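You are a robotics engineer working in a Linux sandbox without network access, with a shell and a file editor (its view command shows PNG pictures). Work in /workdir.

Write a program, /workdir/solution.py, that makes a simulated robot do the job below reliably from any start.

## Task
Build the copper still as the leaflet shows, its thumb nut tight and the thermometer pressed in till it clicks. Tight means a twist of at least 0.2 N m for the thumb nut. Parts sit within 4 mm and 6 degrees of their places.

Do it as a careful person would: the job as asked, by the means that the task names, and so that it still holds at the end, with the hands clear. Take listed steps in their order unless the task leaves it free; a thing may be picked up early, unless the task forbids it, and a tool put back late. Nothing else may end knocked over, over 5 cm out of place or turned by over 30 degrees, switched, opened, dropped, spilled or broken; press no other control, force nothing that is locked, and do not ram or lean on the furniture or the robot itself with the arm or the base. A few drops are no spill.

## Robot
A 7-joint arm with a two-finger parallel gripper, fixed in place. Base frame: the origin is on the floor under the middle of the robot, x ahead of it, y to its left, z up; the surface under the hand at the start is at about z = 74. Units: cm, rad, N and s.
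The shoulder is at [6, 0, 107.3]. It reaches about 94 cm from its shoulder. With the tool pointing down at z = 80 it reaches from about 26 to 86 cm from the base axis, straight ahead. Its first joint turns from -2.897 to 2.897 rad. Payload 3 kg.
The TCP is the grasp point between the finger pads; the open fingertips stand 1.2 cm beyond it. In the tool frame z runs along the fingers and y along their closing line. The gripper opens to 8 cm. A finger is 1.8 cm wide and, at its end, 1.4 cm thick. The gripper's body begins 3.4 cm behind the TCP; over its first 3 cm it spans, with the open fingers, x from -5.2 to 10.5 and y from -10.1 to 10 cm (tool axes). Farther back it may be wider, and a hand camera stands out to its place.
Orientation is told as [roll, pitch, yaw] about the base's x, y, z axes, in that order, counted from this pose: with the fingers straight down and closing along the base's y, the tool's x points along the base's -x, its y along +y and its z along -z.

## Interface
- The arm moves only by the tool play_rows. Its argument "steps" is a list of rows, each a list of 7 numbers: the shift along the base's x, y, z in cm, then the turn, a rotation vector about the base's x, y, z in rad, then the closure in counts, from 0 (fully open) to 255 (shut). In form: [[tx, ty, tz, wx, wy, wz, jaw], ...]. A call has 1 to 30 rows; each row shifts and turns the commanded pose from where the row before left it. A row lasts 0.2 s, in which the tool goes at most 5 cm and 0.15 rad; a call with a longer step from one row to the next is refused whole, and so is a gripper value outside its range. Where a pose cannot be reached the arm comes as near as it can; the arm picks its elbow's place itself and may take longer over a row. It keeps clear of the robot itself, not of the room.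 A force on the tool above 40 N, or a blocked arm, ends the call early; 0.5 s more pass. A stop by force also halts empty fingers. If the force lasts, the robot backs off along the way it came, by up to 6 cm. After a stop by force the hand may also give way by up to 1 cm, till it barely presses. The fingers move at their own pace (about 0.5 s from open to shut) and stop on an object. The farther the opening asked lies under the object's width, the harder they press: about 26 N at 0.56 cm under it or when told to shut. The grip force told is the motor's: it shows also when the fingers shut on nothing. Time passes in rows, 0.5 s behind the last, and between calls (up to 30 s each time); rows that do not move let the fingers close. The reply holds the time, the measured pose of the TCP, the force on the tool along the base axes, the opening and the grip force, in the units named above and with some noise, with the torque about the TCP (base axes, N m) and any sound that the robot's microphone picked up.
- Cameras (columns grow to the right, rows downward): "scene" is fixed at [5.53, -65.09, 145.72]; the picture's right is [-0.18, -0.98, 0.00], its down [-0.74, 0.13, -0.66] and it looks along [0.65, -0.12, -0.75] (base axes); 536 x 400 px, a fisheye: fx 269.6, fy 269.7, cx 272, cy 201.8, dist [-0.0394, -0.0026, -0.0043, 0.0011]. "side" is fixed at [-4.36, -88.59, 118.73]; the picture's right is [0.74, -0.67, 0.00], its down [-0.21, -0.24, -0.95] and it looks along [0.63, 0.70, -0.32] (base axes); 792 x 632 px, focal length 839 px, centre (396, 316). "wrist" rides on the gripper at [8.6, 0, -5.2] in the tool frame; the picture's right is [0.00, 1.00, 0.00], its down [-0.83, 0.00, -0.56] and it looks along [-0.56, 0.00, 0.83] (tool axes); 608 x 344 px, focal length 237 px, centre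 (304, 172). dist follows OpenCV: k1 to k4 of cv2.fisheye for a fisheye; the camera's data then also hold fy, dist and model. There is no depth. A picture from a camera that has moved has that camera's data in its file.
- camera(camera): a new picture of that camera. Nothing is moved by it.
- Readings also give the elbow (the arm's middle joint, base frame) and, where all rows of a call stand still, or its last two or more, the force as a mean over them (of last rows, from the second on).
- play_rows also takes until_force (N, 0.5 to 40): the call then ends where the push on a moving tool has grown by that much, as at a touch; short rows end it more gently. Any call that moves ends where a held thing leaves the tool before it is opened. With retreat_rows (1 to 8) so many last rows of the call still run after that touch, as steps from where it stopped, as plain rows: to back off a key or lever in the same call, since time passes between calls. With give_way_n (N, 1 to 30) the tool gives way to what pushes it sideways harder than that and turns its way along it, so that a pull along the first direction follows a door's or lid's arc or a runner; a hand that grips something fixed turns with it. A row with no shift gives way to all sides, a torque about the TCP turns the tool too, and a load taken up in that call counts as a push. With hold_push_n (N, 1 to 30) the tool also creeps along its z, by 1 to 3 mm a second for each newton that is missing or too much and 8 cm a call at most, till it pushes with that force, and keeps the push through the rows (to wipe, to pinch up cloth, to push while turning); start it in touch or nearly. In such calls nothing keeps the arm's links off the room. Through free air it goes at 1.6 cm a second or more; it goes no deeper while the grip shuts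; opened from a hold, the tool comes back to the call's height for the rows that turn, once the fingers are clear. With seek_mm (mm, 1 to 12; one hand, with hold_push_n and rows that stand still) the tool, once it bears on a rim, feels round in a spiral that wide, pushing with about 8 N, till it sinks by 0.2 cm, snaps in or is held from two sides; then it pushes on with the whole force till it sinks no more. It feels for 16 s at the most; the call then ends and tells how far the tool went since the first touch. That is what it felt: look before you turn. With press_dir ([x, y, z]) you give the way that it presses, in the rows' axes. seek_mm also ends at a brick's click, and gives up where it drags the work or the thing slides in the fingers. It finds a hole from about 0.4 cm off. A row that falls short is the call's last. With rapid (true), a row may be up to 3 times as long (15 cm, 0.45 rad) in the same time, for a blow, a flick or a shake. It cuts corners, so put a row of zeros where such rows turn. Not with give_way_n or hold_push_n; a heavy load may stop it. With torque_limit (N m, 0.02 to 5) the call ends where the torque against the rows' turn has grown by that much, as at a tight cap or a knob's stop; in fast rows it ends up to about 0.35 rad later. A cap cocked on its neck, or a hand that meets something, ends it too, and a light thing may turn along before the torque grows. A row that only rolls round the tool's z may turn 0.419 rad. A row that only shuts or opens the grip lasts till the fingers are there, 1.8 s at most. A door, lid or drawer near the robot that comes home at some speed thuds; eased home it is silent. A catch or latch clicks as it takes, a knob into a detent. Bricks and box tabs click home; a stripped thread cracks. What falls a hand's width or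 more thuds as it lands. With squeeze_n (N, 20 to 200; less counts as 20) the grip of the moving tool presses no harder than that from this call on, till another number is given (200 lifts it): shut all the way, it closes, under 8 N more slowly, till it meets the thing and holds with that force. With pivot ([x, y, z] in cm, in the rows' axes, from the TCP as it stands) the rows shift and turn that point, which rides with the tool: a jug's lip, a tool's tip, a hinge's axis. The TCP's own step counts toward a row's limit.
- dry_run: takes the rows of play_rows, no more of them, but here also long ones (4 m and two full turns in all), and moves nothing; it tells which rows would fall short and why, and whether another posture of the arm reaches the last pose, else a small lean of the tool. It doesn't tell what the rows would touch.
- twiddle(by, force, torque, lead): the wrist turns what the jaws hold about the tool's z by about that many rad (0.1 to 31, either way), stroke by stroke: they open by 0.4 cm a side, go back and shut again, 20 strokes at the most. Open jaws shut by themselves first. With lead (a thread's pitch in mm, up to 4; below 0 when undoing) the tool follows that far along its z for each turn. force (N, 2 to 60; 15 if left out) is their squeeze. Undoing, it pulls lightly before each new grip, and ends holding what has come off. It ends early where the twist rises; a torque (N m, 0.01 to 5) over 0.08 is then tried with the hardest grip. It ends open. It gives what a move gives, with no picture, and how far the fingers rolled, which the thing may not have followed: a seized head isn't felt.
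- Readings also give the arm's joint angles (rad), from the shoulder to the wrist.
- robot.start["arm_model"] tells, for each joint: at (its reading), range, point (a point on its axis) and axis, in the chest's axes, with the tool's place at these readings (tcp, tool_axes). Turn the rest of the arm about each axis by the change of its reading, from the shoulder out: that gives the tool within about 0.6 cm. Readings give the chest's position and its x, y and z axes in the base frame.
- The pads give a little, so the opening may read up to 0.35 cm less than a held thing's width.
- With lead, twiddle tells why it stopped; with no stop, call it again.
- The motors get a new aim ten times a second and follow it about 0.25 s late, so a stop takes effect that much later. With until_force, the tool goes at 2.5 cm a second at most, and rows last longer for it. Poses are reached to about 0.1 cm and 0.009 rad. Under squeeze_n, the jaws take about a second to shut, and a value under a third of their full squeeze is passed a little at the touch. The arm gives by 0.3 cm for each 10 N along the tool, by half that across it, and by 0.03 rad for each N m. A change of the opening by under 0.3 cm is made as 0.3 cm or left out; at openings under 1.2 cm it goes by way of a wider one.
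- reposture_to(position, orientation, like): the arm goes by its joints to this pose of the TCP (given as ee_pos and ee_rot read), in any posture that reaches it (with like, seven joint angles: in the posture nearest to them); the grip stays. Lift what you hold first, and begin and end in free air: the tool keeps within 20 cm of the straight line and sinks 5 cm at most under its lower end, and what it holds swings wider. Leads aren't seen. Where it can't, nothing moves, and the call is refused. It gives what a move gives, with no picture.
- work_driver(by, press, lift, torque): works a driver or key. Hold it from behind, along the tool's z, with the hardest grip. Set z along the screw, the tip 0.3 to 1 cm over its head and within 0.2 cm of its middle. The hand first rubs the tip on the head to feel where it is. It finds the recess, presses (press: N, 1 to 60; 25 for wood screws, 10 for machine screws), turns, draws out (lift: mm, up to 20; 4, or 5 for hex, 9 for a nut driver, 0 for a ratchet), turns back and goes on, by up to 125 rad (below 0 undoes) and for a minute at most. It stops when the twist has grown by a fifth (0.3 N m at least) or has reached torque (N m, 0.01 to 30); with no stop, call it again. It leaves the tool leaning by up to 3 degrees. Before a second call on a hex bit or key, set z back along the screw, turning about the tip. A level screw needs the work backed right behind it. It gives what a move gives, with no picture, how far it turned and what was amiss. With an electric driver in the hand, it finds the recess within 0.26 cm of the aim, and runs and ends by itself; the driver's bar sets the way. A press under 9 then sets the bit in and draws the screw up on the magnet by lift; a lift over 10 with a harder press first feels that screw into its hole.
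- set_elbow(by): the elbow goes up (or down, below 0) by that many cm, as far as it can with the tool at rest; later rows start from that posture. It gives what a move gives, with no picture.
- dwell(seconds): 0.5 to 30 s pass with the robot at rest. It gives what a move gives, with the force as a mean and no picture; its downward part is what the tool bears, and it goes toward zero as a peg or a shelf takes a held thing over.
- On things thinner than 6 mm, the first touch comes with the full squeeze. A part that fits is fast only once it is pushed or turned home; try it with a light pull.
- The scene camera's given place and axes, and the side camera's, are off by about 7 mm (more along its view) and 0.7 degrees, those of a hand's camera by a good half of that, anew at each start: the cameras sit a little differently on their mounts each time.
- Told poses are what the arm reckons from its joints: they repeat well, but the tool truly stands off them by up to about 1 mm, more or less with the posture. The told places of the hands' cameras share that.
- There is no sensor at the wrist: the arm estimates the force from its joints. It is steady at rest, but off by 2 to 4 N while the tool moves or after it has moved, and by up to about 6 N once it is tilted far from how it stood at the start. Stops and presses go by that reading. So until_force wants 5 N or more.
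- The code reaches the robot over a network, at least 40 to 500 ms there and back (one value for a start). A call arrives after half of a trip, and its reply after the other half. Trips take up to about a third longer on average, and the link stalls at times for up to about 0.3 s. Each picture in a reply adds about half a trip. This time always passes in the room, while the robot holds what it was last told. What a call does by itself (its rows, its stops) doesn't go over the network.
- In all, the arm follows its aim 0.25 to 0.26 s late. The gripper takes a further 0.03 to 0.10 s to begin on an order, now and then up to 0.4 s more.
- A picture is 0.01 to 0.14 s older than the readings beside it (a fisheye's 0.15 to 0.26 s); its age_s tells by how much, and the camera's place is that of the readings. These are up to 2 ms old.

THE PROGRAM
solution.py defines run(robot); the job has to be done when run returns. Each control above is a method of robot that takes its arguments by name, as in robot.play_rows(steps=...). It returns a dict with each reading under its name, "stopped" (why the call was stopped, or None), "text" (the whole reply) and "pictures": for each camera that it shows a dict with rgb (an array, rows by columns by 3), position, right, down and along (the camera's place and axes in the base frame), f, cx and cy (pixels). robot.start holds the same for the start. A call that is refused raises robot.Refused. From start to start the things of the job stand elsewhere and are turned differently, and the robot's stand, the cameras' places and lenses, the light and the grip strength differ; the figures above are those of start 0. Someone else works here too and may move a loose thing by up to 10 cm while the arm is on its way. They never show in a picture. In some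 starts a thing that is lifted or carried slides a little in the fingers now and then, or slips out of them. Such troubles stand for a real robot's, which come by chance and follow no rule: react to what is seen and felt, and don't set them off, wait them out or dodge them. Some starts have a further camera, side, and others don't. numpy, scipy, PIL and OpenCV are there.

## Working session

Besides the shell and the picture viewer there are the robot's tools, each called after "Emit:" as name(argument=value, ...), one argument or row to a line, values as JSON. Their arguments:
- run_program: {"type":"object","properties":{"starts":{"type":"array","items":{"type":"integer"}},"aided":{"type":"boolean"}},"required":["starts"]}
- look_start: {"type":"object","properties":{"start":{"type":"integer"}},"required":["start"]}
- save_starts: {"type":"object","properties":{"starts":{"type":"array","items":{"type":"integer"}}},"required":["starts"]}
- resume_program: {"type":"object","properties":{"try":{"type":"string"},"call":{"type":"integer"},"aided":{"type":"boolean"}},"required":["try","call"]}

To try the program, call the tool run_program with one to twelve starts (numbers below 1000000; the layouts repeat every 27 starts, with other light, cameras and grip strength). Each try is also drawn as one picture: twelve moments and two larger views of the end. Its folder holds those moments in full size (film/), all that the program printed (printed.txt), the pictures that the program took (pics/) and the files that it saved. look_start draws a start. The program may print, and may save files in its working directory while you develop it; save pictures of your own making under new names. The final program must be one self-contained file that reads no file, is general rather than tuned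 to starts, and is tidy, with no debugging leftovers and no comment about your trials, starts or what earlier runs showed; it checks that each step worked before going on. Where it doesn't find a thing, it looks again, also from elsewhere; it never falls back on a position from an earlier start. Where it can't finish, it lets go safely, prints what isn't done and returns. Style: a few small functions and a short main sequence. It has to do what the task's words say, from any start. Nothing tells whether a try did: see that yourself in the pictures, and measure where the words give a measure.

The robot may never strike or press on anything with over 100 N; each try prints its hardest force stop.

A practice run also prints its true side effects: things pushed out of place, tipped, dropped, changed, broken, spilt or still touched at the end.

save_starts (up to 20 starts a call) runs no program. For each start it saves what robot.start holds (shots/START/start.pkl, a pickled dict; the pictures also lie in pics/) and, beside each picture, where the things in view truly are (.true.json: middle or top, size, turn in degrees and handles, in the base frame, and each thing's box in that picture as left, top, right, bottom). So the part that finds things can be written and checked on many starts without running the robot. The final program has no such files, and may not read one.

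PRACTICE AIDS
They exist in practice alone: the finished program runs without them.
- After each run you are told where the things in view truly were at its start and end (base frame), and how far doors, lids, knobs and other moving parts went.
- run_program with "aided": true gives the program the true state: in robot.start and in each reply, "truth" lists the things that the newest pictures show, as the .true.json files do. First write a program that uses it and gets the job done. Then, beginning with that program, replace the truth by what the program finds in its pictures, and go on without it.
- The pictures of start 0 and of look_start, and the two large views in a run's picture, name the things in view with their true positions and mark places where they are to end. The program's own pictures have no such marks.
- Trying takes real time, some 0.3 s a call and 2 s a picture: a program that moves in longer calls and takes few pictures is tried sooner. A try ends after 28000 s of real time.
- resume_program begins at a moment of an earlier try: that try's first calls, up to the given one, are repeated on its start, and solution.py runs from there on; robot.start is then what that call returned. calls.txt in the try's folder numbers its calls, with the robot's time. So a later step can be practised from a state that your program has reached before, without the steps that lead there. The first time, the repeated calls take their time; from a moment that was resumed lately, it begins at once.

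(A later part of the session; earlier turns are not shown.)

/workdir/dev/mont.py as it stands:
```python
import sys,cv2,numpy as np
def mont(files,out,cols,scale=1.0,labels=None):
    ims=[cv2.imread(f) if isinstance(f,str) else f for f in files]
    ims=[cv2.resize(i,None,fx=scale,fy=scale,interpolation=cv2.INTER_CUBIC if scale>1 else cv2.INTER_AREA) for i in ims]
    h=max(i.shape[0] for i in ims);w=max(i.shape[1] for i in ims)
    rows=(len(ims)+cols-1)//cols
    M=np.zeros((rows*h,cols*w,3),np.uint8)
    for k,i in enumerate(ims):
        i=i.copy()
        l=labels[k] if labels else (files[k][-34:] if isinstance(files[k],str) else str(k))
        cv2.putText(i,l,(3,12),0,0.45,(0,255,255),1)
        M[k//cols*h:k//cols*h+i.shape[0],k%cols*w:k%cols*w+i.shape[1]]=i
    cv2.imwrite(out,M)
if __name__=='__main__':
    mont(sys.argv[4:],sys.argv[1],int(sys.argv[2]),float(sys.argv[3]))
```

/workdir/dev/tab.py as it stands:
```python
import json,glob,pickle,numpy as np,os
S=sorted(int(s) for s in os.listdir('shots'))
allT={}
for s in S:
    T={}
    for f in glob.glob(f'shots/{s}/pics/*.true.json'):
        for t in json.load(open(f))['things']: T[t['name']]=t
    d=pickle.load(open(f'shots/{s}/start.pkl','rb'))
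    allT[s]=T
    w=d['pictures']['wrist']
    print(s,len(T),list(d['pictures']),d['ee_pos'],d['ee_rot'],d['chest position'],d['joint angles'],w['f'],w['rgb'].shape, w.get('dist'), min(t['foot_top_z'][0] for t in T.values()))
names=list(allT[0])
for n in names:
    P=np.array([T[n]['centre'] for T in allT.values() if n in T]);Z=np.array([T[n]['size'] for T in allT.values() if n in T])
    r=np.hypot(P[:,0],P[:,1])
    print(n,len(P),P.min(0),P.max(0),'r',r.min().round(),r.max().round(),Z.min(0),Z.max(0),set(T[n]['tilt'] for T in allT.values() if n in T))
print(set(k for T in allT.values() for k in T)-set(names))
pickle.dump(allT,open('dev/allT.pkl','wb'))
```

```bash
cd /workdir; sed -i "s/min(t\['foot_top_z'\]\[0\] for t in T.values())/min(t['foot_top_z'][0] for t in T.values() if 'foot_top_z' in t), [t for t in T.values() if 'foot_top_z' not in t][:1]/" dev/tab.py; python3 dev/tab.py 2>&1 | cut -c1-330
```

```text
0 14 ['scene', 'wrist', 'side'] [43.75, 20.92, 107.21] [-0.002, 0.0, 0.0] [-0.0, -0.02, 107.31] [0.475, -0.349, 0.03, 2.44, 0.01, 1.052, 0.496] 237.3 (344, 608, 3) None 74.0 []
1 14 ['scene', 'wrist', 'side'] [35.93, 42.92, 104.64] [0.0, 0.0, 0.002] [0.0, -0.01, 107.3] [0.956, -0.045, 0.005, 2.19, 0.0, 0.998, 0.96] 237.3 (344, 608, 3) None 74.0 []
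2 16 ['scene', 'wrist', 'side'] [35.83, -27.15, 102.91] [0.002, 0.0, 0.0] [-0.0, -0.01, 107.3] [0.182, -0.604, -0.88, 2.564, -0.524, 1.056, -0.325] 237.3 (344, 608, 3) None 74.0 [{'name': 'dial', 'centre': [2.0, -42.0, 89.8], 'moves': 'turns', 'axis': [0.0, 0.0, -1.0], 'pivot': [2.0, -42.0, 88.9], 'now': 0.0, 'shut_open': [0.0, 
3 16 ['scene', 'wrist', 'side'] [31.74, -28.73, 98.98] [0.0, 0.0, -0.001] [-0.01, -0.02, 107.29] [-0.833, -0.379, -0.007, 2.697, -0.005, 0.824, -0.836] 237.3 (344, 608, 3) None 74.0 [{'name': 'dial', 'centre': [2.0, -47.0, 89.8], 'moves': 'turns', 'axis': [0.0, 0.0, -1.0], 'pivot': [2.0, -47.0, 88.9], 'now': 0.0, 'shut_open': [0
4 14 ['scene', 'wrist', 'side'] [37.15, 41.96, 105.52] [0.002, 0.0, -0.002] [0.01, -0.01, 107.3] [0.927, -0.058, 0.005, 2.18, 0.002, 1.018, 0.934] 237.3 (344, 608, 3) None 74.0 []
5 14 ['scene', 'wrist', 'side'] [39.47, 11.17, 107.84] [-0.002, 0.0, 0.002] [-0.0, 0.01, 107.31] [0.333, -0.62, -0.01, 2.641, -0.007, 1.122, 0.328] 237.3 (344, 608, 3) None 74.0 []
6 14 ['scene', 'wrist', 'side'] [39.31, 28.47, 106.9] [0.0, 0.0, 0.0] [-0.0, -0.0, 107.29] [0.67, -0.326, 0.035, 2.426, 0.014, 1.04, 0.696] 237.3 (344, 608, 3) None 74.0 []
7 16 ['scene', 'wrist', 'side'] [42.65, -23.15, 100.12] [0.0, 0.0, 0.0] [-0.0, -0.0, 107.29] [0.241, -0.351, -0.798, 2.529, -0.323, 0.89, -0.318] 237.3 (344, 608, 3) None 74.0 []
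8 16 ['scene', 'wrist', 'side'] [39.58, 2.88, 102.8] [0.0, 0.0, 0.0] [0.0, -0.0, 107.29] [0.131, -0.621, -0.045, 2.775, -0.031, 0.988, 0.112] 237.3 (344, 608, 3) None 74.0 []
9 15 ['scene', 'wrist', 'side'] [43.72, 22.36, 106.03] [0.0, 0.0, 0.0] [0.0, -0.01, 107.29] [0.522, -0.314, 0.012, 2.438, 0.005, 1.018, 0.531] 237.3 (344, 608, 3) None 74.0 []
10 15 ['scene', 'wrist', 'side'] [40.31, -6.62, 102.58] [0.0, -0.002, 0.0] [-0.0, -0.01, 107.3] [-0.176, -0.571, -0.014, 2.747, -0.009, 0.963, -0.182] 237.3 (344, 608, 3) None 74.0 []
11 15 ['scene', 'wrist', 'side'] [12.95, -53.27, 106.73] [-0.001, 0.0, -0.002] [0.01, 0.02, 107.29] [-1.426, -0.026, -0.016, 2.112, 0.0, 1.056, -1.44] 237.3 (344, 608, 3) None 74.0 []
12 14 ['scene', 'wrist', 'side'] [36.97, 29.62, 105.02] [0.0, 0.0, 0.002] [-0.01, 0.01, 107.31] [0.763, -0.335, 0.002, 2.485, 0.0, 0.991, 0.761] 237.3 (344, 608, 3) None 74.0 []
13 16 ['scene', 'wrist', 'side'] [47.91, 7.61, 99.09] [0.0, 0.0, 0.0] [-0.01, -0.01, 107.31] [0.175, -0.251, 0.005, 2.573, 0.002, 0.82, 0.178] 237.3 (344, 608, 3) None 74.0 []
14 16 ['scene', 'wrist', 'side'] [39.24, -19.99, 101.59] [0.0, 0.0, 0.0] [0.01, 0.0, 107.3] [-0.098, -0.461, -0.443, 2.649, -0.241, 0.929, -0.353] 237.3 (344, 608, 3) None 74.0 []
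15 16 ['scene', 'wrist', 'side'] [51.21, -6.33, 100.79] [0.0, 0.0, 0.0] [-0.01, 0.01, 107.29] [0.077, -0.194, -0.215, 2.459, -0.054, 0.873, -0.098] 237.3 (344, 608, 3) None 74.0 []
16 16 ['scene', 'wrist', 'side'] [31.67, -21.96, 108.33] [0.0, 0.0, 0.0] [-0.0, 0.0, 107.3] [-0.499, -0.691, -0.187, 2.667, -0.129, 1.162, -0.592] 237.3 (344, 608, 3) None 74.0 [{'name': 'dial', 'centre': [2.0, -37.0, 89.8], 'moves': 'turns', 'axis': [0.0, 0.0, -1.0], 'pivot': [2.0, -37.0, 88.9], 'now': 0.0, 'shut_open': [0.0, 3
17 16 ['scene', 'wrist', 'side'] [38.75, -29.24, 108.66] [0.0, -0.002, 0.002] [-0.01, -0.01, 107.31] [0.127, -0.487, -0.775, 2.379, -0.367, 1.148, -0.431] 237.3 (344, 608, 3) None 74.0 [{'name': 'dial', 'centre': [2.0, -47.0, 89.8], 'moves': 'turns', 'axis': [0.0, 0.0, -1.0], 'pivot': [2.0, -47.0, 88.9], 'now': 0.0, 'shut_open':
18 15 ['scene', 'wrist', 'side'] [51.32, 10.4, 101.07] [0.0, -0.002, 0.002] [0.01, -0.01, 107.28] [0.225, -0.169, 0.0, 2.429, 0.0, 0.878, 0.223] 237.3 (344, 608, 3) None 74.0 []
19 16 ['scene', 'wrist', 'side'] [38.79, -23.17, 107.61] [0.0, 0.0, 0.0] [0.0, 0.01, 107.29] [-0.237, -0.48, -0.351, 2.515, -0.18, 1.089, -0.466] 237.3 (344, 608, 3) None 74.0 []
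20 16 ['scene', 'wrist', 'side'] [40.39, -26.9, 101.88] [0.0, 0.0, 0.0] [-0.0, 0.0, 107.3] [0.175, -0.387, -0.819, 2.496, -0.347, 0.948, -0.396] 237.3 (344, 608, 3) None 74.0 []
21 15 ['scene', 'wrist', 'side'] [37.23, -31.06, 109.39] [0.0, 0.0, 0.0] [-0.01, -0.02, 107.3] [0.096, -0.496, -0.787, 2.36, -0.374, 1.173, -0.478] 237.3 (344, 608, 3) None 74.0 []
22 15 ['scene', 'wrist', 'side'] [42.34, 23.67, 109.0] [0.0, 0.0, 0.0] [-0.02, 0.0, 107.29] [0.559, -0.36, 0.017, 2.402, 0.007, 1.1, 0.572] 237.3 (344, 608, 3) None 74.0 []
23 15 ['scene', 'wrist', 'side'] [47.75, -3.24, 107.87] [0.002, 0.002, -0.002] [-0.01, -0.0, 107.28] [-0.052, -0.396, -0.023, 2.463, -0.009, 1.077, -0.068] 237.3 (344, 608, 3) None 73.7 []
24 16 ['scene', 'wrist', 'side'] [37.33, -15.82, 108.74] [0.0, 0.0, 0.0] [-0.01, -0.0, 107.29] [-0.438, -0.635, -0.026, 2.628, -0.017, 1.148, -0.452] 237.3 (344, 608, 3) None 74.0 [{'name': 'dial', 'centre': [7.0, -32.0, 89.8], 'moves': 'turns', 'axis': [0.0, 0.0, -1.0], 'pivot': [7.0, -32.0, 88.9], 'now': 0.0, 'shut_open': [0.0
25 15 ['scene', 'wrist', 'side'] [43.86, 20.78, 102.23] [0.0, 0.0, 0.0] [0.0, 0.0, 107.29] [0.482, -0.286, 0.021, 2.517, 0.007, 0.911, 0.496] 237.3 (344, 608, 3) None 74.0 []
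26 16 ['scene', 'wrist', 'side'] [44.7, -21.34, 104.72] [0.002, 0.002, 0.0] [-0.01, 0.0, 107.3] [0.412, -0.449, -0.864, 2.433, -0.391, 1.047, -0.197] 237.3 (344, 608, 3) None 74.0 []
27 15 ['scene', 'wrist', 'side'] [37.85, -12.05, 105.19] [0.0, 0.002, 0.0] [-0.0, 0.02, 107.29] [-0.339, -0.639, -0.021, 2.724, -0.016, 1.058, -0.349] 237.3 (344, 608, 3) None 74.0 []
28 14 ['scene', 'wrist', 'side'] [39.91, 13.41, 109.23] [0.0, 0.0, 0.0] [0.01, 0.01, 107.31] [0.346, -0.592, 0.028, 2.583, 0.017, 1.148, 0.361] 237.3 (344, 608, 3) None 74.0 []
29 15 ['scene', 'wrist', 'side'] [42.09, -13.46, 100.01] [0.0, 0.0, 0.0] [-0.01, 0.0, 107.31] [-0.075, -0.415, -0.288, 2.683, -0.15, 0.866, -0.241] 237.3 (344, 608, 3) None 74.0 []
30 16 ['scene', 'wrist', 'side'] [43.59, -14.86, 98.56] [0.002, 0.0, -0.002] [-0.02, -0.01, 107.29] [0.021, -0.335, -0.407, 2.642, -0.178, 0.819, -0.241] 237.3 (344, 608, 3) None 74.0 []
31 15 ['scene', 'wrist', 'side'] [44.77, 19.41, 100.55] [0.0, 0.0, 0.0] [-0.01, 0.02, 107.29] [0.454, -0.255, 0.01, 2.532, 0.003, 0.862, 0.461] 237.3 (344, 608, 3) None 74.0 []
32 15 ['scene', 'wrist', 'side'] [36.0, -29.12, 102.97] [0.002, 0.0, 0.0] [0.01, 0.01, 107.31] [0.161, -0.538, -0.89, 2.524, -0.482, 1.031, -0.393] 237.3 (344, 608, 3) None 74.0 []
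33 15 ['scene', 'wrist', 'side'] [43.48, 7.8, 99.05] [0.0, 0.0, 0.0] [0.0, -0.01, 107.29] [0.192, -0.389, 0.016, 2.704, 0.007, 0.827, 0.199] 237.3 (344, 608, 3) None 74.0 []
54 15 ['scene', 'wrist', 'side'] [42.93, 12.76, 100.29] [0.0, 0.0, 0.0] [-0.0, -0.01, 107.28] [0.3, -0.387, 0.033, 2.665, 0.016, 0.864, 0.319] 237.3 (344, 608, 3) None 74.0 []
55 15 ['scene', 'wrist', 'side'] [42.71, 3.18, 102.0] [0.0, -0.002, -0.002] [-0.0, -0.0, 107.3] [0.086, -0.492, 0.0, 2.705, 0.0, 0.929, 0.087] 237.3 (344, 608, 3) None 74.0 []
56 14 ['scene', 'wrist', 'side'] [40.13, 27.49, 106.63] [0.0, 0.0, 0.0] [-0.01, 0.01, 107.3] [0.672, -0.323, 0.005, 2.431, 0.002, 1.033, 0.677] 237.3 (344, 608, 3) None 74.0 []
1000 16 ['scene', 'wrist', 'side'] [46.58, -17.88, 100.6] [0.0, 0.0, 0.0] [0.01, -0.01, 107.31] [0.452, -0.342, -0.855, 2.492, -0.326, 0.904, -0.166] 237.3 (344, 608, 3) None 74.0 []
1001 15 ['scene', 'wrist', 'side'] [42.95, -14.28, 102.79] [0.0, 0.0, -0.002] [-0.01, 0.02, 107.3] [-0.166, -0.419, -0.201, 2.615, -0.099, 0.941, -0.29] 237.3 (344, 608, 3) None 74.0 []
1002 16 ['scene', 'wrist', 'side'] [27.22, -28.34, 103.13] [0.0, 0.0, 0.0] [-0.0, -0.0, 107.29] [-0.874, -0.562, -0.052, 2.724, -0.035, 0.979, -0.901] 237.3 (344, 608, 3) None 74.0 [{'name': 'dial', 'centre': [2.0, -47.0, 89.8], 'moves': 'turns', 'axis': [0.0, 0.0, -1.0], 'pivot': [2.0, -47.0, 88.9], 'now': 0.0, 'shut_open': [0.
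spirit burner 40 [ 27.9 -39.3  75.7] [88.1 41.8 75.7] r 37.0 92.0 [4.  4.  3.3] [4.  4.  3.3] {0}
stove ring 40 [ 13.7 -75.5  76.5] [88.9 39.3 76.5] r 50.0 89.0 [8.5 8.5 5. ] [8.5 8.5 5. ] {0}
boiler pot 40 [ 28.3 -64.8  77.7] [90.2 33.5 77.7] r 53.0 90.0 [10.  10.   7.5] [10.  10.   7.5] {0}
seal ring 40 [ 33.2 -47.9  74.7] [78.1 50.9 74.7] r 37.0 86.0 [5.7 5.7 1.4] [5.7 5.7 1.4] {0}
herb column 40 [ 34.3 -47.5  77. ] [80.6 52.4 77. ] r 38.0 90.0 [5.6 5.6 6. ] [5.6 5.6 6. ] {0}
lavender basket 40 [ 11.8 -64.1  77.1] [84.6 49.6 77.1] r 46.0 90.0 [4.4 4.4 6.2] [4.4 4.4 6.2] {0}
onion head 40 [ 30.7 -61.8  77.9] [89.7 52.4 77.9] r 48.0 93.0 [7.4 7.4 7.8] [7.4 7.4 7.8] {0}
receiver bottle 40 [-13.6 -64.4  77.9] [81.1  9.6 77.9] r 32.0 83.0 [3.2 3.2 7.9] [3.2 3.2 7.9] {0}
cooler bracket 40 [-32.  -71.5  76.4] [ 82.2 -21.7  76.4] r 64.0 91.0 [ 4.8 10.8  0.8] [ 4.8 10.8  0.8] {0}
cooler jacket 40 [  1.3 -75.   79.9] [84.7  5.8 79.9] r 49.0 93.0 [ 5.9  5.9 11.8] [ 5.9  5.9 11.8] {0}
cooling coil 40 [-32.7 -44.6  80.6] [85.5 -3.1 80.6] r 35.0 94.0 [ 4.8  4.8 13.1] [ 4.8  4.8 13.1] {0}
swan neck 40 [-22.5 -74.9  75. ] [87.8 -2.1 77.1] r 43.0 94.0 [16.1  2.1  5.4] [16.1  2.1  5.4] {0, 3, 93}
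thumb nut 40 [  0.  -55.   74.8] [87.5 -2.6 74.8] r 34.0 90.0 [2.7 2.7 1.6] [2.7 2.7 1.6] {0}
thermometer 40 [-23.9 -64.2  77.7] [ 80.9 -13.4  77.7] r 58.0 83.0 [3.2 3.2 3. ] [3.2 3.2 3. ] {0}
{'kitchen timer', 'still base', 'parts board', 'dial'}
```

```bash
cd /workdir; cat > dev/plot.py <<'E'
import pickle,numpy as np,cv2,sys
sys.path.insert(0,'dev')
from mont import mont
A=pickle.load(open('dev/allT.pkl','rb'))
ims=[];L=[]
for s,T in A.items():
    im=np.full((330,300,3),255,np.uint8)
    k=2
    def p(x,y): return (int(130-k*y),int(215-k*x))
    cv2.circle(im,p(0,0),8,(0,0,0),-1)
    cv2.circle(im,p(0,0),86*k,(200,200,200),1)
    for n,t in T.items():
        c=t['centre']
        if 'size' not in t: continue
        sz=t['size']
        if abs(sz[0]-sz[1])<0.1: cv2.circle(im,p(*c[:2]),int(sz[0]*k/2),(0,0,255),1)
        else:
            a=np.radians(t['yaw']);R=np.array([[np.cos(a),-np.sin(a)],[np.sin(a),np.cos(a)]])
            pts=[p(*(np.array(c[:2])+R@np.array([i*sz[0]/2,j*sz[1]/2]))) for i,j in[(1,1),(1,-1),(-1,-1),(-1,1)]]
            cv2.polylines(im,[np.array(pts)],True,(255,0,0),1)
        cv2.putText(im,n.split()[-1][:3],p(*c[:2]),0,0.3,(0,100,0),1)
    cv2.rectangle(im,(0,0),(299,329),(0,0,0));cv2.rectangle(im,(0,0),(50,16),(0,0,0),-1)
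    ims.append(im[:300]);L.append(str(s))
mont(ims[:30],'dev/v/m.png',6,1,L)
for s,T in A.items():
    print(s,{n:(T[n]['centre'],T[n]['yaw'],T[n]['tilt']) for n in('still base','parts board','swan neck') if n in T})
print(A[2].get('still base'),A[2].get('parts board'), A[3].get('still base'),A[13].get('parts board'))
E
python3 dev/plot.py
```

```text
0 {'swan neck': ([80.5, -27.8, 76.7], -180.0, 0)}
1 {'swan neck': ([86.5, -25.8, 76.7], -22.0, 0)}
2 {'swan neck': ([75.8, -7.4, 76.7], 106.0, 0)}
3 {'swan neck': ([82.4, -15.1, 76.7], 0.0, 0)}
4 {'swan neck': ([77.5, -5.0, 76.7], -147.0, 0)}
5 {'swan neck': ([87.6, -25.3, 76.7], 151.0, 0)}
6 {'swan neck': ([73.8, -34.7, 77.1], -144.0, 3)}
7 {'still base': ([61.5, -5.0, 80.6], -90.0, 0), 'parts board': ([69.9, -37.4, 75.7], -92.0, 0), 'swan neck': ([57.6, -37.2, 76.7], -85.0, 0)}
8 {'still base': ([51.5, 5.0, 80.6], -90.0, 0), 'parts board': ([58.7, -22.8, 75.7], -88.0, 0), 'swan neck': ([46.2, -34.8, 76.7], 98.0, 0)}
9 {'still base': ([51.5, 5.0, 80.6], -90.0, 0), 'swan neck': ([43.9, -25.4, 76.7], 166.0, 0)}
10 {'still base': ([61.5, 0.0, 80.6], -90.0, 0), 'swan neck': ([68.9, -46.1, 76.7], -153.0, 0)}
11 {'still base': ([5.0, -51.5, 80.6], 180.0, 0), 'swan neck': ([-22.5, -74.9, 76.7], 26.0, 0)}
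12 {'swan neck': ([86.0, -35.3, 76.7], -69.0, 0)}
13 {'still base': ([51.5, 5.0, 80.6], -90.0, 0), 'parts board': ([59.7, -24.2, 75.7], -98.0, 0), 'swan neck': ([79.9, -10.4, 76.7], 52.0, 0)}
14 {'still base': ([56.5, 5.0, 80.6], -90.0, 0), 'parts board': ([67.7, -29.4, 75.7], -91.0, 0), 'swan neck': ([73.6, -3.4, 76.7], 108.0, 0)}
15 {'still base': ([51.5, 0.0, 80.6], -90.0, 0), 'parts board': ([62.0, -30.5, 75.7], -90.0, 0), 'swan neck': ([46.2, -24.2, 76.7], 96.0, 0)}
16 {'swan neck': ([54.1, -45.0, 76.7], -25.0, 0)}
17 {'still base': ([56.5, -10.0, 80.6], -90.0, 0), 'swan neck': ([87.8, -33.7, 76.7], -5.0, 0)}
18 {'still base': ([66.5, 5.0, 80.6], -90.0, 0), 'swan neck': ([70.8, -19.6, 76.7], 101.0, 0)}
19 {'still base': ([51.5, -10.0, 80.6], -90.0, 0), 'parts board': ([62.3, -38.2, 75.7], -97.0, 0), 'swan neck': ([45.9, -48.6, 76.7], -105.0, 0)}
20 {'still base': ([56.5, -5.0, 80.6], -90.0, 0), 'parts board': ([71.3, -34.4, 75.7], -80.0, 0), 'swan neck': ([33.9, -26.1, 76.7], -64.0, 0)}
21 {'still base': ([40.0, -40.0, 80.6], -135.0, 0), 'swan neck': ([12.0, -52.4, 76.7], -116.0, 0)}
22 {'still base': ([61.5, 5.0, 80.6], -90.0, 0), 'swan neck': ([71.8, -2.1, 76.7], 87.0, 0)}
23 {'still base': ([56.5, 5.0, 80.6], -90.0, 0), 'swan neck': ([77.1, -20.0, 75.0], 142.0, 93)}
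24 {'swan neck': ([54.6, -35.1, 76.7], -26.0, 0)}
25 {'still base': ([56.5, 5.0, 80.6], -90.0, 0), 'swan neck': ([78.1, -8.1, 76.7], -4.0, 0)}
26 {'still base': ([51.5, -10.0, 80.6], -90.0, 0), 'parts board': ([62.0, -40.5, 75.7], -90.0, 0), 'swan neck': ([75.6, -25.1, 76.7], -13.0, 0)}
27 {'still base': ([56.5, -10.0, 80.6], -90.0, 0), 'swan neck': ([80.5, -27.8, 76.7], -180.0, 0)}
28 {'swan neck': ([86.5, -25.8, 76.7], -22.0, 0)}
29 {'still base': ([56.5, -5.0, 80.6], -90.0, 0), 'swan neck': ([75.8, -7.4, 76.7], 106.0, 0)}
30 {'still base': ([56.5, -10.0, 80.6], -90.0, 0), 'parts board': ([72.7, -37.4, 75.7], -79.0, 0), 'swan neck': ([82.4, -15.1, 76.7], 0.0, 0)}
31 {'still base': ([56.5, 0.0, 80.6], -90.0, 0), 'swan neck': ([77.5, -5.0, 76.7], -147.0, 0)}
32 {'still base': ([61.5, -15.0, 80.6], -90.0, 0), 'swan neck': ([87.6, -25.3, 76.7], 151.0, 0)}
33 {'still base': ([56.5, -10.0, 80.6], -90.0, 0), 'swan neck': ([73.8, -34.7, 77.1], -144.0, 3)}
54 {'still base': ([56.5, -10.0, 80.6], -90.0, 0), 'swan neck': ([80.5, -27.8, 76.7], -180.0, 0)}
55 {'still base': ([66.5, -5.0, 80.6], -90.0, 0), 'swan neck': ([86.5, -25.8, 76.7], -22.0, 0)}
56 {'swan neck': ([75.8, -7.4, 76.7], 106.0, 0)}
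1000 {'still base': ([66.5, -5.0, 80.6], -90.0, 0), 'parts board': ([70.5, -37.2, 75.7], -98.0, 0), 'swan neck': ([86.5, -25.8, 76.7], -22.0, 0)}
1001 {'still base': ([56.5, -5.0, 80.6], -90.0, 0), 'swan neck': ([75.8, -7.4, 76.7], 106.0, 0)}
1002 {'swan neck': ([82.4, -15.1, 76.7], 0.0, 0)}
None None None {'name': 'parts board', 'centre': [59.7, -24.2, 75.7], 'size': [21.0, 15.0, 3.4], 'yaw': -98.0, 'tilt': 0, 'foot_top_z': [74.0, 77.4], 'box': [108, 89, 164, 136]}
```

View /workdir/dev/v/m.png

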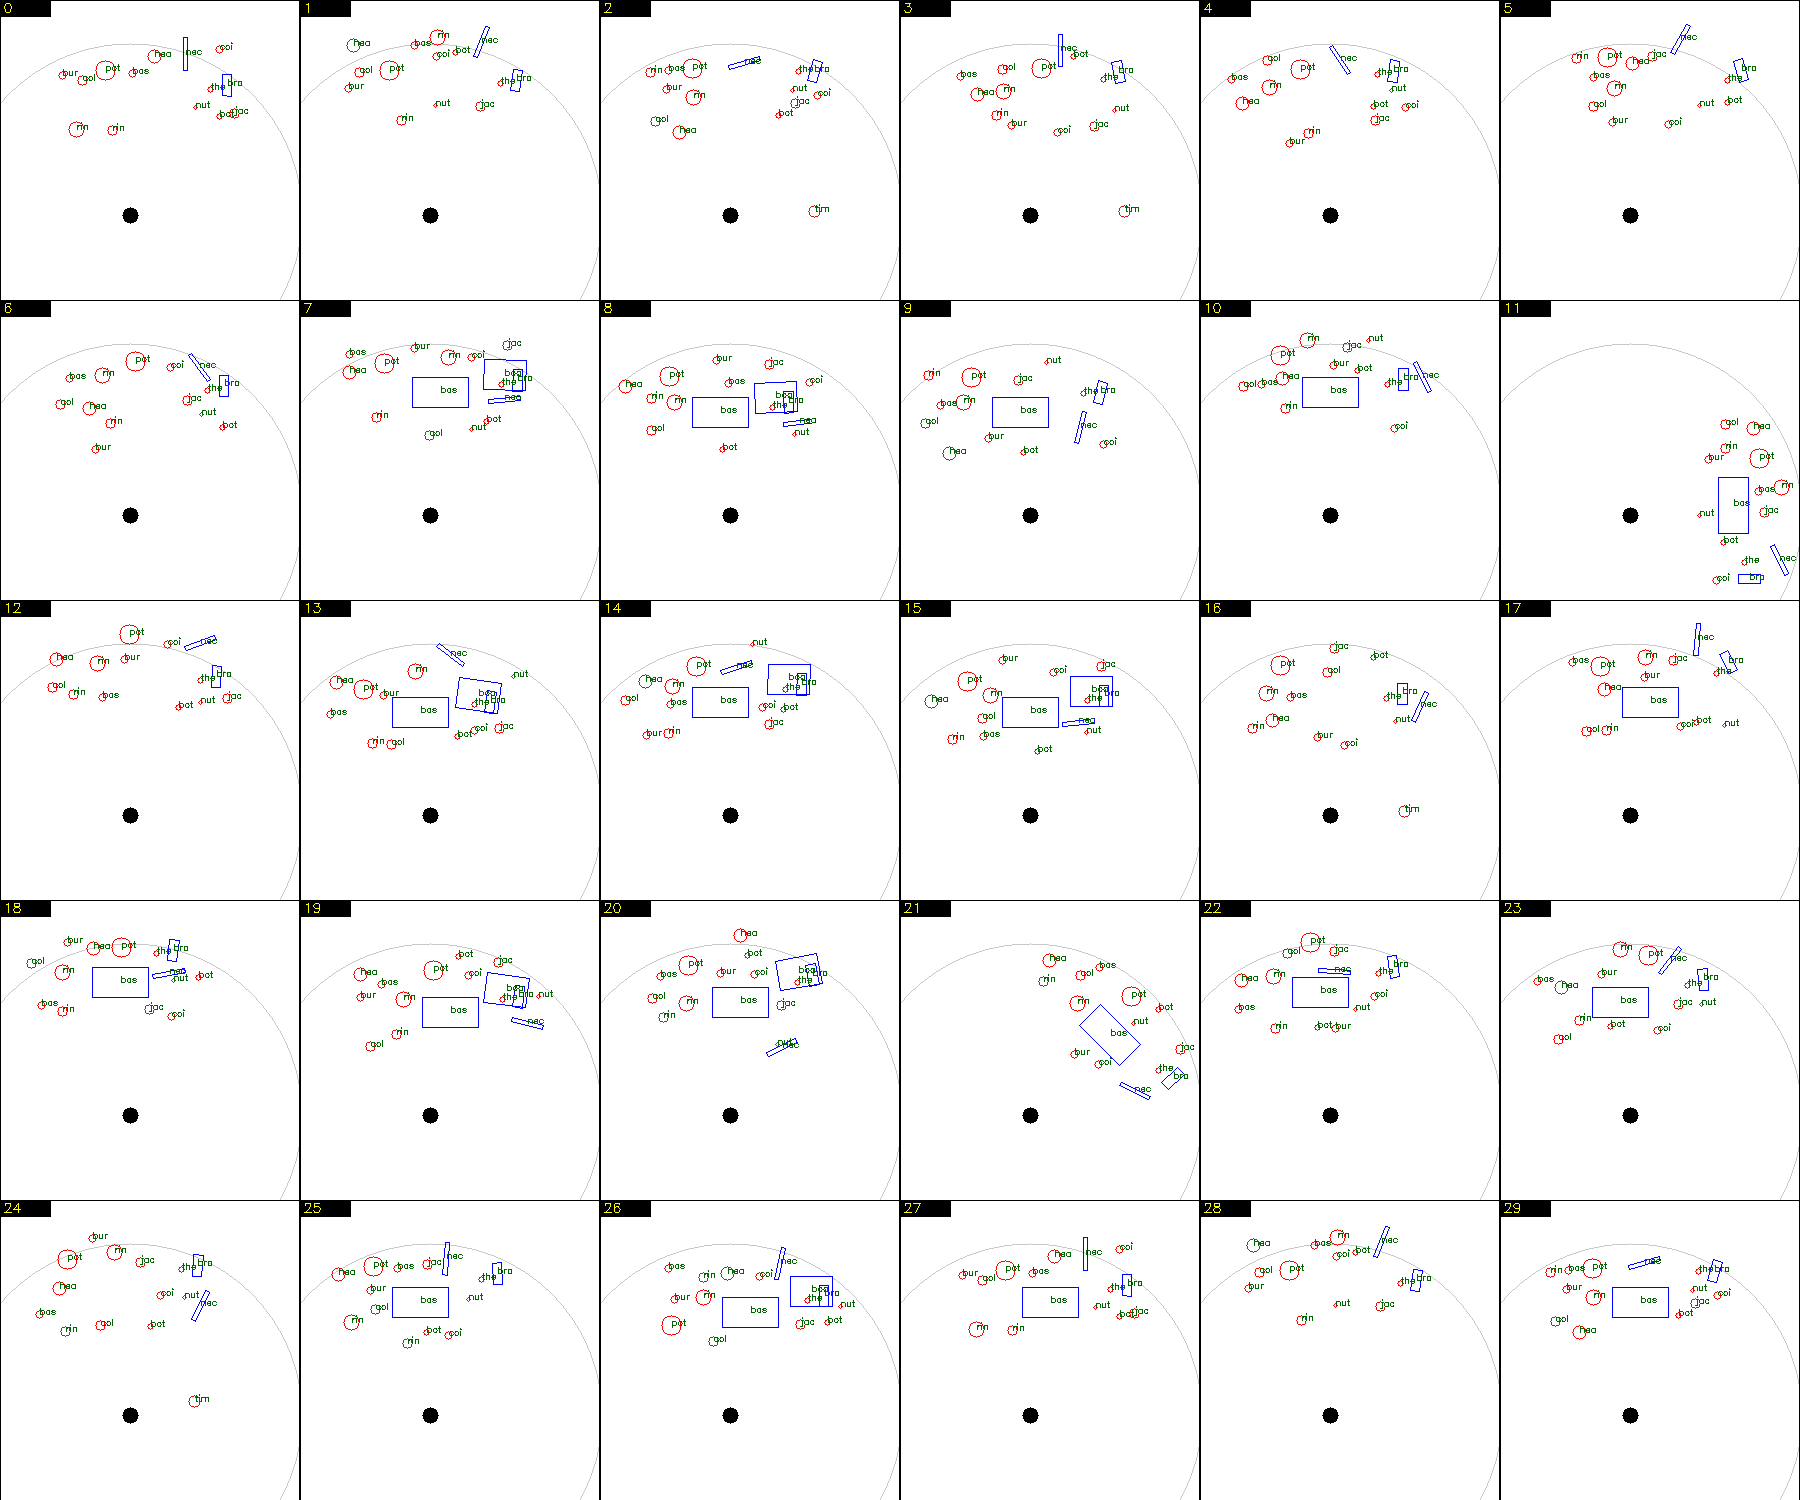

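```bash
cd /workdir; cat > dev/lib0.py <<'E'
import numpy as np, cv2, pickle, time
from scipy.spatial.transform import Rotation as Rot
R0=np.diag([-1.,1.,-1.])
CAM_T=np.array([8.6,0,-5.2])
CAM_R=np.array([[0,1,0],[-0.8272,0,-0.5619],[-0.5619,0,0.8272]]).T
def unit(v): v=np.asarray(v,float); return v/np.linalg.norm(v)
def rv(v): return Rot.from_rotvec(v).as_matrix()
def rz(a): return rv([0,0,a])
class Arm:
    def __init__(s,robot):
        s.r=robot; s.last=robot.start; s.jaw=0; s.sync()
    def meas(s):
        return np.array(s.last['ee_pos'],float),Rot.from_euler('xyz',s.last['ee_rot']).as_matrix()@R0
    def sync(s): s.p,s.R=s.meas()
    def rows(s,p,R,step=4.0,turn=0.14):
        d=np.asarray(p)-s.p; w=Rot.from_matrix(R@s.R.T).as_rotvec()
        n=max(1,int(np.ceil(max(np.linalg.norm(d)/step,np.linalg.norm(w)/turn))))
        return [[*map(float,d/n),*map(float,w/n),s.jaw]]*n
    def go(s,p,R=None,step=4.0,**kw):
        R=s.R if R is None else R
        rows=s.rows(p,R,step)
        for i in range(0,len(rows),30):
            s.last=s.r.play_rows(steps=rows[i:i+30],**kw)
            if s.last['stopped']:
                print('STOP',s.last['stopped']); s.sync(); return False
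        s.p,s.R=np.array(p,float),R
        e=np.linalg.norm(s.meas()[0]-s.p)
        if e>0.5: print('short',e,s.last['text']); s.sync()
        return True
    def grip(s,jaw,**kw):
        s.jaw=jaw; s.last=s.r.play_rows(steps=[[0,0,0,0,0,0,jaw]],**kw); return s.last['gripper_width']
    def pic(s,c='wrist'):
        s.last=s.r.camera(camera=c); return s.last['pictures'][c]
def cam_pose(cpos,target,hint=None):
    """tool pose for the camera at cpos looking at target, picture's down towards hint"""
    a=unit(np.subtract(target,cpos))
    h=np.array([0,0,1.]) if hint is None else np.asarray(hint,float)
    d=unit(h-a*(h@a)); r=np.cross(d,a)
    R=np.column_stack([r,d,a])@CAM_R.T
    R=Rot.from_matrix(R).as_matrix()
    return np.asarray(cpos)-R@CAM_T,R
def ray(c,u,v):
    return unit(np.array(c['along'])+np.array(c['right'])*(u-c['cx'])/c['f']+np.array(c['down'])*(v-c['cy'])/c['f'])
def onz(c,u,v,z):
    d=ray(c,u,v); p=np.array(c['position']); return p+d*(z-p[2])/d[2]
def proj(c,P):
    d=np.asarray(P)-np.array(c['position']); z=d@np.array(c['along'])
    return np.stack([c['cx']+c['f']*(d@np.array(c['right']))/z,c['cy']+c['f']*(d@np.array(c['down']))/z],-1)
E
python3 -c "
import sys,json;sys.path.insert(0,'dev')
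from lib0 import *
w=json.load(open('shots/0/pics/000_wrist.json'));s=json.load(open('shots/0/pics/000_side.json'))
print(onz(w,268,250,74),onz(w,440,244,74))
print(onz(s,251,268,74),onz(s,388,315,74))
a=onz(s,251,268,74);b=onz(s,388,315,74)
for t in (10,15,20):
  n=unit(np.cross(b-a,[0,0,1]));n=n if n[0]>0 else -n
  for ang in (15,20,25):
    up=n*np.sin(np.radians(ang))+np.array([0,0,np.cos(np.radians(ang))])
    print(ang,t+8,proj(s,a+up*(t+8)),proj(s,b+up*(t+8)))
"

```

```text
[85.15620846 11.80396418 74.        ] [82.69449226 54.45361238 74.        ]
[84.0847397  53.66094487 74.        ] [84.70691307 12.31932928 74.        ]
15 18 [265.89132442 179.95397484] [408.41800858 209.64234437]
20 18 [272.19174596 181.47348057] [414.87538922 211.23693611]
25 18 [278.24771506 183.63247899] [421.02560864 213.59746281]
15 23 [270.10572177 155.03070404] [414.21916296 179.70007436]
20 23 [278.13894916 157.18724288] [422.4337908 182.0480307]
25 23 [285.83005754 160.1524435 ] [430.21943794 185.36268388]
15 28 [274.35518686 129.90004821] [420.07864707 149.45673935]
20 28 [284.11323605 132.79040513] [430.033697   152.69884343]
25 28 [293.41869018 136.65292946] [439.42244436 157.09972147]
```

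```bash
cd /workdir; python3 -c "
import sys,json;sys.path.insert(0,'dev')
from lib0 import *
s=json.load(open('shots/0/pics/000_side.json'))
a=onz(s,251,268,74);b=onz(s,388,315,74)
n=np.array([1,0,0.])
for ang in (30,33,36,40):
  for L in (29.7,31,32):
    up=n*np.sin(np.radians(ang))+np.array([0,0,np.cos(np.radians(ang))])
    print(ang,L,proj(s,a+up*L),proj(s,b+up*L))
"
cat dev/lib0.py > solution.py; cat >> solution.py <<'E'
def run(robot):
    A=Arm(robot)
    ang=np.radians(31)
    up=np.array([np.sin(ang),0,np.cos(ang)]); n=np.array([np.cos(ang),0,-np.sin(ang)])
    o=np.array([84.3,33,74])
    A.go([55,25,107],rz(1.5)@R0)
    A.go([55,25,107],rz(3.1)@R0)
    A.grip(0)
    # tool z = n tilted down a little, tool x = up
    R=np.column_stack([up,np.cross(n,up),n])
    R=rv([0,0.15,0])@R
    A.go(o+up*15-n*16,R); A.pic()
    for h in (24,16,9):
        for y in ((15,5,-5,-15) if h!=16 else (-15,-5,5,15)):
            A.go(o+up*(h)+np.array([0,y,0])-n*(5.5 if h>10 else 7),R)
            A.pic()
    A.go(o+up*15-n*26,R); A.pic()
    A.pic('side')
E
```

```text
30 29.7 [305.95073766 133.89712236] [452.75613971 153.55017158]
30 31 [308.33706525 128.07315014] [455.56384934 146.54917696]
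30 32 [310.17163861 123.59576646] [457.72212386 141.16754197]
33 29.7 [311.30100698 137.43028851] [458.05425691 157.63782768]
33 31 [313.9023381  131.79733876] [461.067557 150.868306]
33 32 [315.90122747 127.46892273] [463.38251531 145.66764227]
36 29.7 [316.42195198 141.26970746] [463.0850729  162.08486819]
36 31 [319.22573722 135.83817743] [466.28946422 155.55820058]
36 32 [321.37916337 131.66653167] [468.74982099 150.54697405]
40 29.7 [322.8778837  146.83829828] [469.3653719  168.53983277]
40 31 [325.93199407 141.68988587] [472.80225976 162.3526349 ]
40 32 [328.27622189 137.7381454 ] [475.4391755  157.60557296]
```

Emit:
run_program(
  starts=[0],
)

```text
start 0: the program ran to its end; ended at 40 s after 32 calls; force stops 1, the hardest at 60 N; side effects: none; picture: runs/003_start0/film.png
truly, at the start (base frame, cm): spirit burner middle [69.8, 34.0, 75.7], turned -166.0 degrees; stove ring middle [42.6, 26.8, 76.5], turned 94.0 degrees; boiler pot middle [72.4, 12.3, 77.7], turned -88.0 degrees; seal ring middle [42.2, 8.7, 74.7], turned 59.0 degrees; herb column middle [67.3, 23.7, 77.0], turned 119.0 degrees; lavender basket middle [70.8, -1.4, 77.1], turned -99.0 degrees; onion head middle [79.3, -12.1, 77.9], turned 104.0 degrees; receiver bottle middle [49.2, -44.5, 77.9], turned -117.0 degrees; cooler bracket middle [64.9, -48.5, 76.4], turned -91.0 degrees; cooler jacket middle [50.9, -52.0, 79.9], turned 176.0 degrees; cooling coil middle [82.8, -44.6, 80.6], turned 76.0 degrees; swan neck middle [80.5, -27.8, 76.7], turned -180.0 degrees; thumb nut middle [54.0, -32.6, 74.8], turned 5.0 degrees; thermometer middle [62.6, -40.4, 77.7], turned -91.0 degrees
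truly, at the end (base frame, cm): spirit burner middle [69.8, 34.0, 75.7], turned -166.0 degrees; stove ring middle [42.6, 26.8, 76.5], turned 94.0 degrees; boiler pot middle [72.4, 12.3, 77.7], turned -88.0 degrees; seal ring middle [42.2, 8.7, 74.7], turned 59.0 degrees; herb column middle [67.3, 23.7, 77.0], turned 119.0 degrees; lavender basket middle [70.8, -1.4, 77.1], turned -99.0 degrees; onion head middle [79.3, -12.1, 77.9], turned 104.0 degrees; receiver bottle middle [49.2, -44.5, 77.9], turned -117.0 degrees; cooler bracket middle [64.9, -48.5, 76.4], turned -91.0 degrees; cooler jacket middle [50.9, -52.0, 79.9], turned 176.0 degrees; cooling coil middle [82.8, -44.6, 80.6], turned 76.0 degrees; swan neck middle [80.5, -27.8, 76.7], turned -180.0 degrees; thumb nut middle [54.0, -32.6, 74.8], turned 5.0 degrees; thermometer middle [62.6, -40.4, 77.7], turned -91.0 degrees; still leaflet middle [93.1, 33.2, 87.3], turned -90.0 degrees
short 6.636949852381219 clock: 12.3
ee_pos: [87.53, 43.11, 96.61]
ee_rot: [0.003, 0.881, 3.142]
contact_force: [-0.7, -0.7, 1.6]
torque: [0.28, -0.16, 0.18]
gripper_width: 8.02
finger_force: 0.0
joint angles: [0.585, 1.326, -0.208, 0.501, -0.468, 0.616, -2.241]
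elbow: [34.1, 16.61, 107.1]
out of reach, approached as far as the arm can: row 5 (row 5: the arm is stretched; short by 3.1 cm and 0.0 rad)
joints allow a turn about the tool's z of: [4.363, -1.396]
chest position: [-0.0, -0.02, 107.31]
chest axes: [[1.0, 0.0, 0.0], [0.0, 1.0, 0.0], [0.0, 0.0, 1.0]]
short 5.766780355026116 clock: 14.1
ee_pos: [88.1, 42.24, 96.71]
ee_rot: [0.0, 0.878, 3.142]
contact_force: [0.7, -0.1, 2.4]
torque: [0.2, 0.08, 0.23]
gripper_width: 8.02
finger_force: 0.0
joint angles: [0.599, 1.353, -0.312, 0.469, -0.316, 0.613, -2.302]
elbow: [34.3, 16.2, 106.5]
out of reach, approached as far as the arm can: row 1 (row 1: the arm is stretched; short by 2.3 cm and 0.0 rad)
joints allow a turn about the tool's z of: [4.538, -1.396]
chest position: [-0.0, -0.02, 107.31]
chest axes: [[1.0, 0.0, 0.0], [0.0, 1.0, 0.0], [0.0, 0.0, 1.0]]
short 6.100025954162985 clock: 27.6
ee_pos: [87.81, 41.9, 90.54]
ee_rot: [-0.002, 0.882, 3.138]
contact_force: [0.9, -0.3, 2.1]
torque: [0.14, 0.29, 0.05]
gripper_width: 8.02
finger_force: 0.0
joint angles: [0.621, 1.454, -0.442, 0.461, -0.208, 0.538, -2.265]
elbow: [34.31, 15.91, 103.6]
out of reach, approached as far as the arm can: row 2 (row 2: the arm is stretched; short by 2.7 cm and 0.0 rad)
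joints allow a turn about the tool's z of: [4.538, -1.396]
chest position: [-0.0, -0.01, 107.31]
chest axes: [[1.0, 0.0, 0.0], [0.0, 1.0, -0.0001], [0.0, 0.0001, 1.0]]
STOP stopped in row 3: the force on the tool passed its limit at 60 N (the readings are from after the stop); the commanded pose is now the measured one
```

```bash
cd /workdir; ls runs/003_start0 runs/003_start0/*/; cat runs/003_start0/calls.txt | cut -c1-200 | head -40;  python3 -c "
import sys,glob,cv2;sys.path.insert(0,'dev')
from mont import mont
f=sorted(glob.glob('runs/003_start0/pics/*wrist.png'))
mont([cv2.imread(x) for x in f],'dev/v/m.png',3,1,[x[-14:] for x in f])"
```

```text
runs/003_start0:
calls.txt
film
film.png
pics
printed.txt
solution.py

runs/003_start0/film/:
00_0s.png
01_6s.png
02_6s.png
03_12s.png
04_17s.png
05_17s.png
06_24s.png
07_24s.png
08_30s.png
09_36s.png
10_36s.png
11_40s.png

runs/003_start0/pics/:
000_scene.json
000_scene.png
000_side.json
000_side.png
000_wrist.json
000_wrist.png
006_wrist.json
006_wrist.png
009_wrist.json
009_wrist.png
011_wrist.json
011_wrist.png
013_wrist.json
013_wrist.png
016_wrist.json
016_wrist.png
018_wrist.json
018_wrist.png
021_wrist.json
021_wrist.png
023_wrist.json
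023_wrist.png
025_wrist.json
025_wrist.png
028_wrist.json
028_wrist.png
030_wrist.json
030_wrist.png
032_wrist.json
032_wrist.png
035_wrist.json
035_wrist.png
037_wrist.json
037_wrist.png
038_side.json
038_side.png
1 2.9 s play_rows
2 6.2 s play_rows
3 7.4 s play_rows
4 9.8 s play_rows
5 10.1 s camera
6 12.3 s play_rows
7 12.6 s camera
8 14.1 s play_rows
9 14.4 s camera
10 17.1 s play_rows
11 17.4 s camera
12 19.2 s play_rows
13 19.5 s camera
14 21.0 s play_rows
15 21.3 s camera
16 23.7 s play_rows
17 24.1 s camera
18 25.7 s play_rows
19 26.0 s camera
20 27.6 s play_rows
21 27.9 s camera
22 29.9 s play_rows
23 30.3 s camera
24 31.8 s play_rows
25 32.1 s camera
26 33.8 s play_rows
27 34.1 s camera
28 36.5 s play_rows
29 36.8 s camera
30 39.2 s play_rows
31 39.5 s camera
32 40.1 s camera
```

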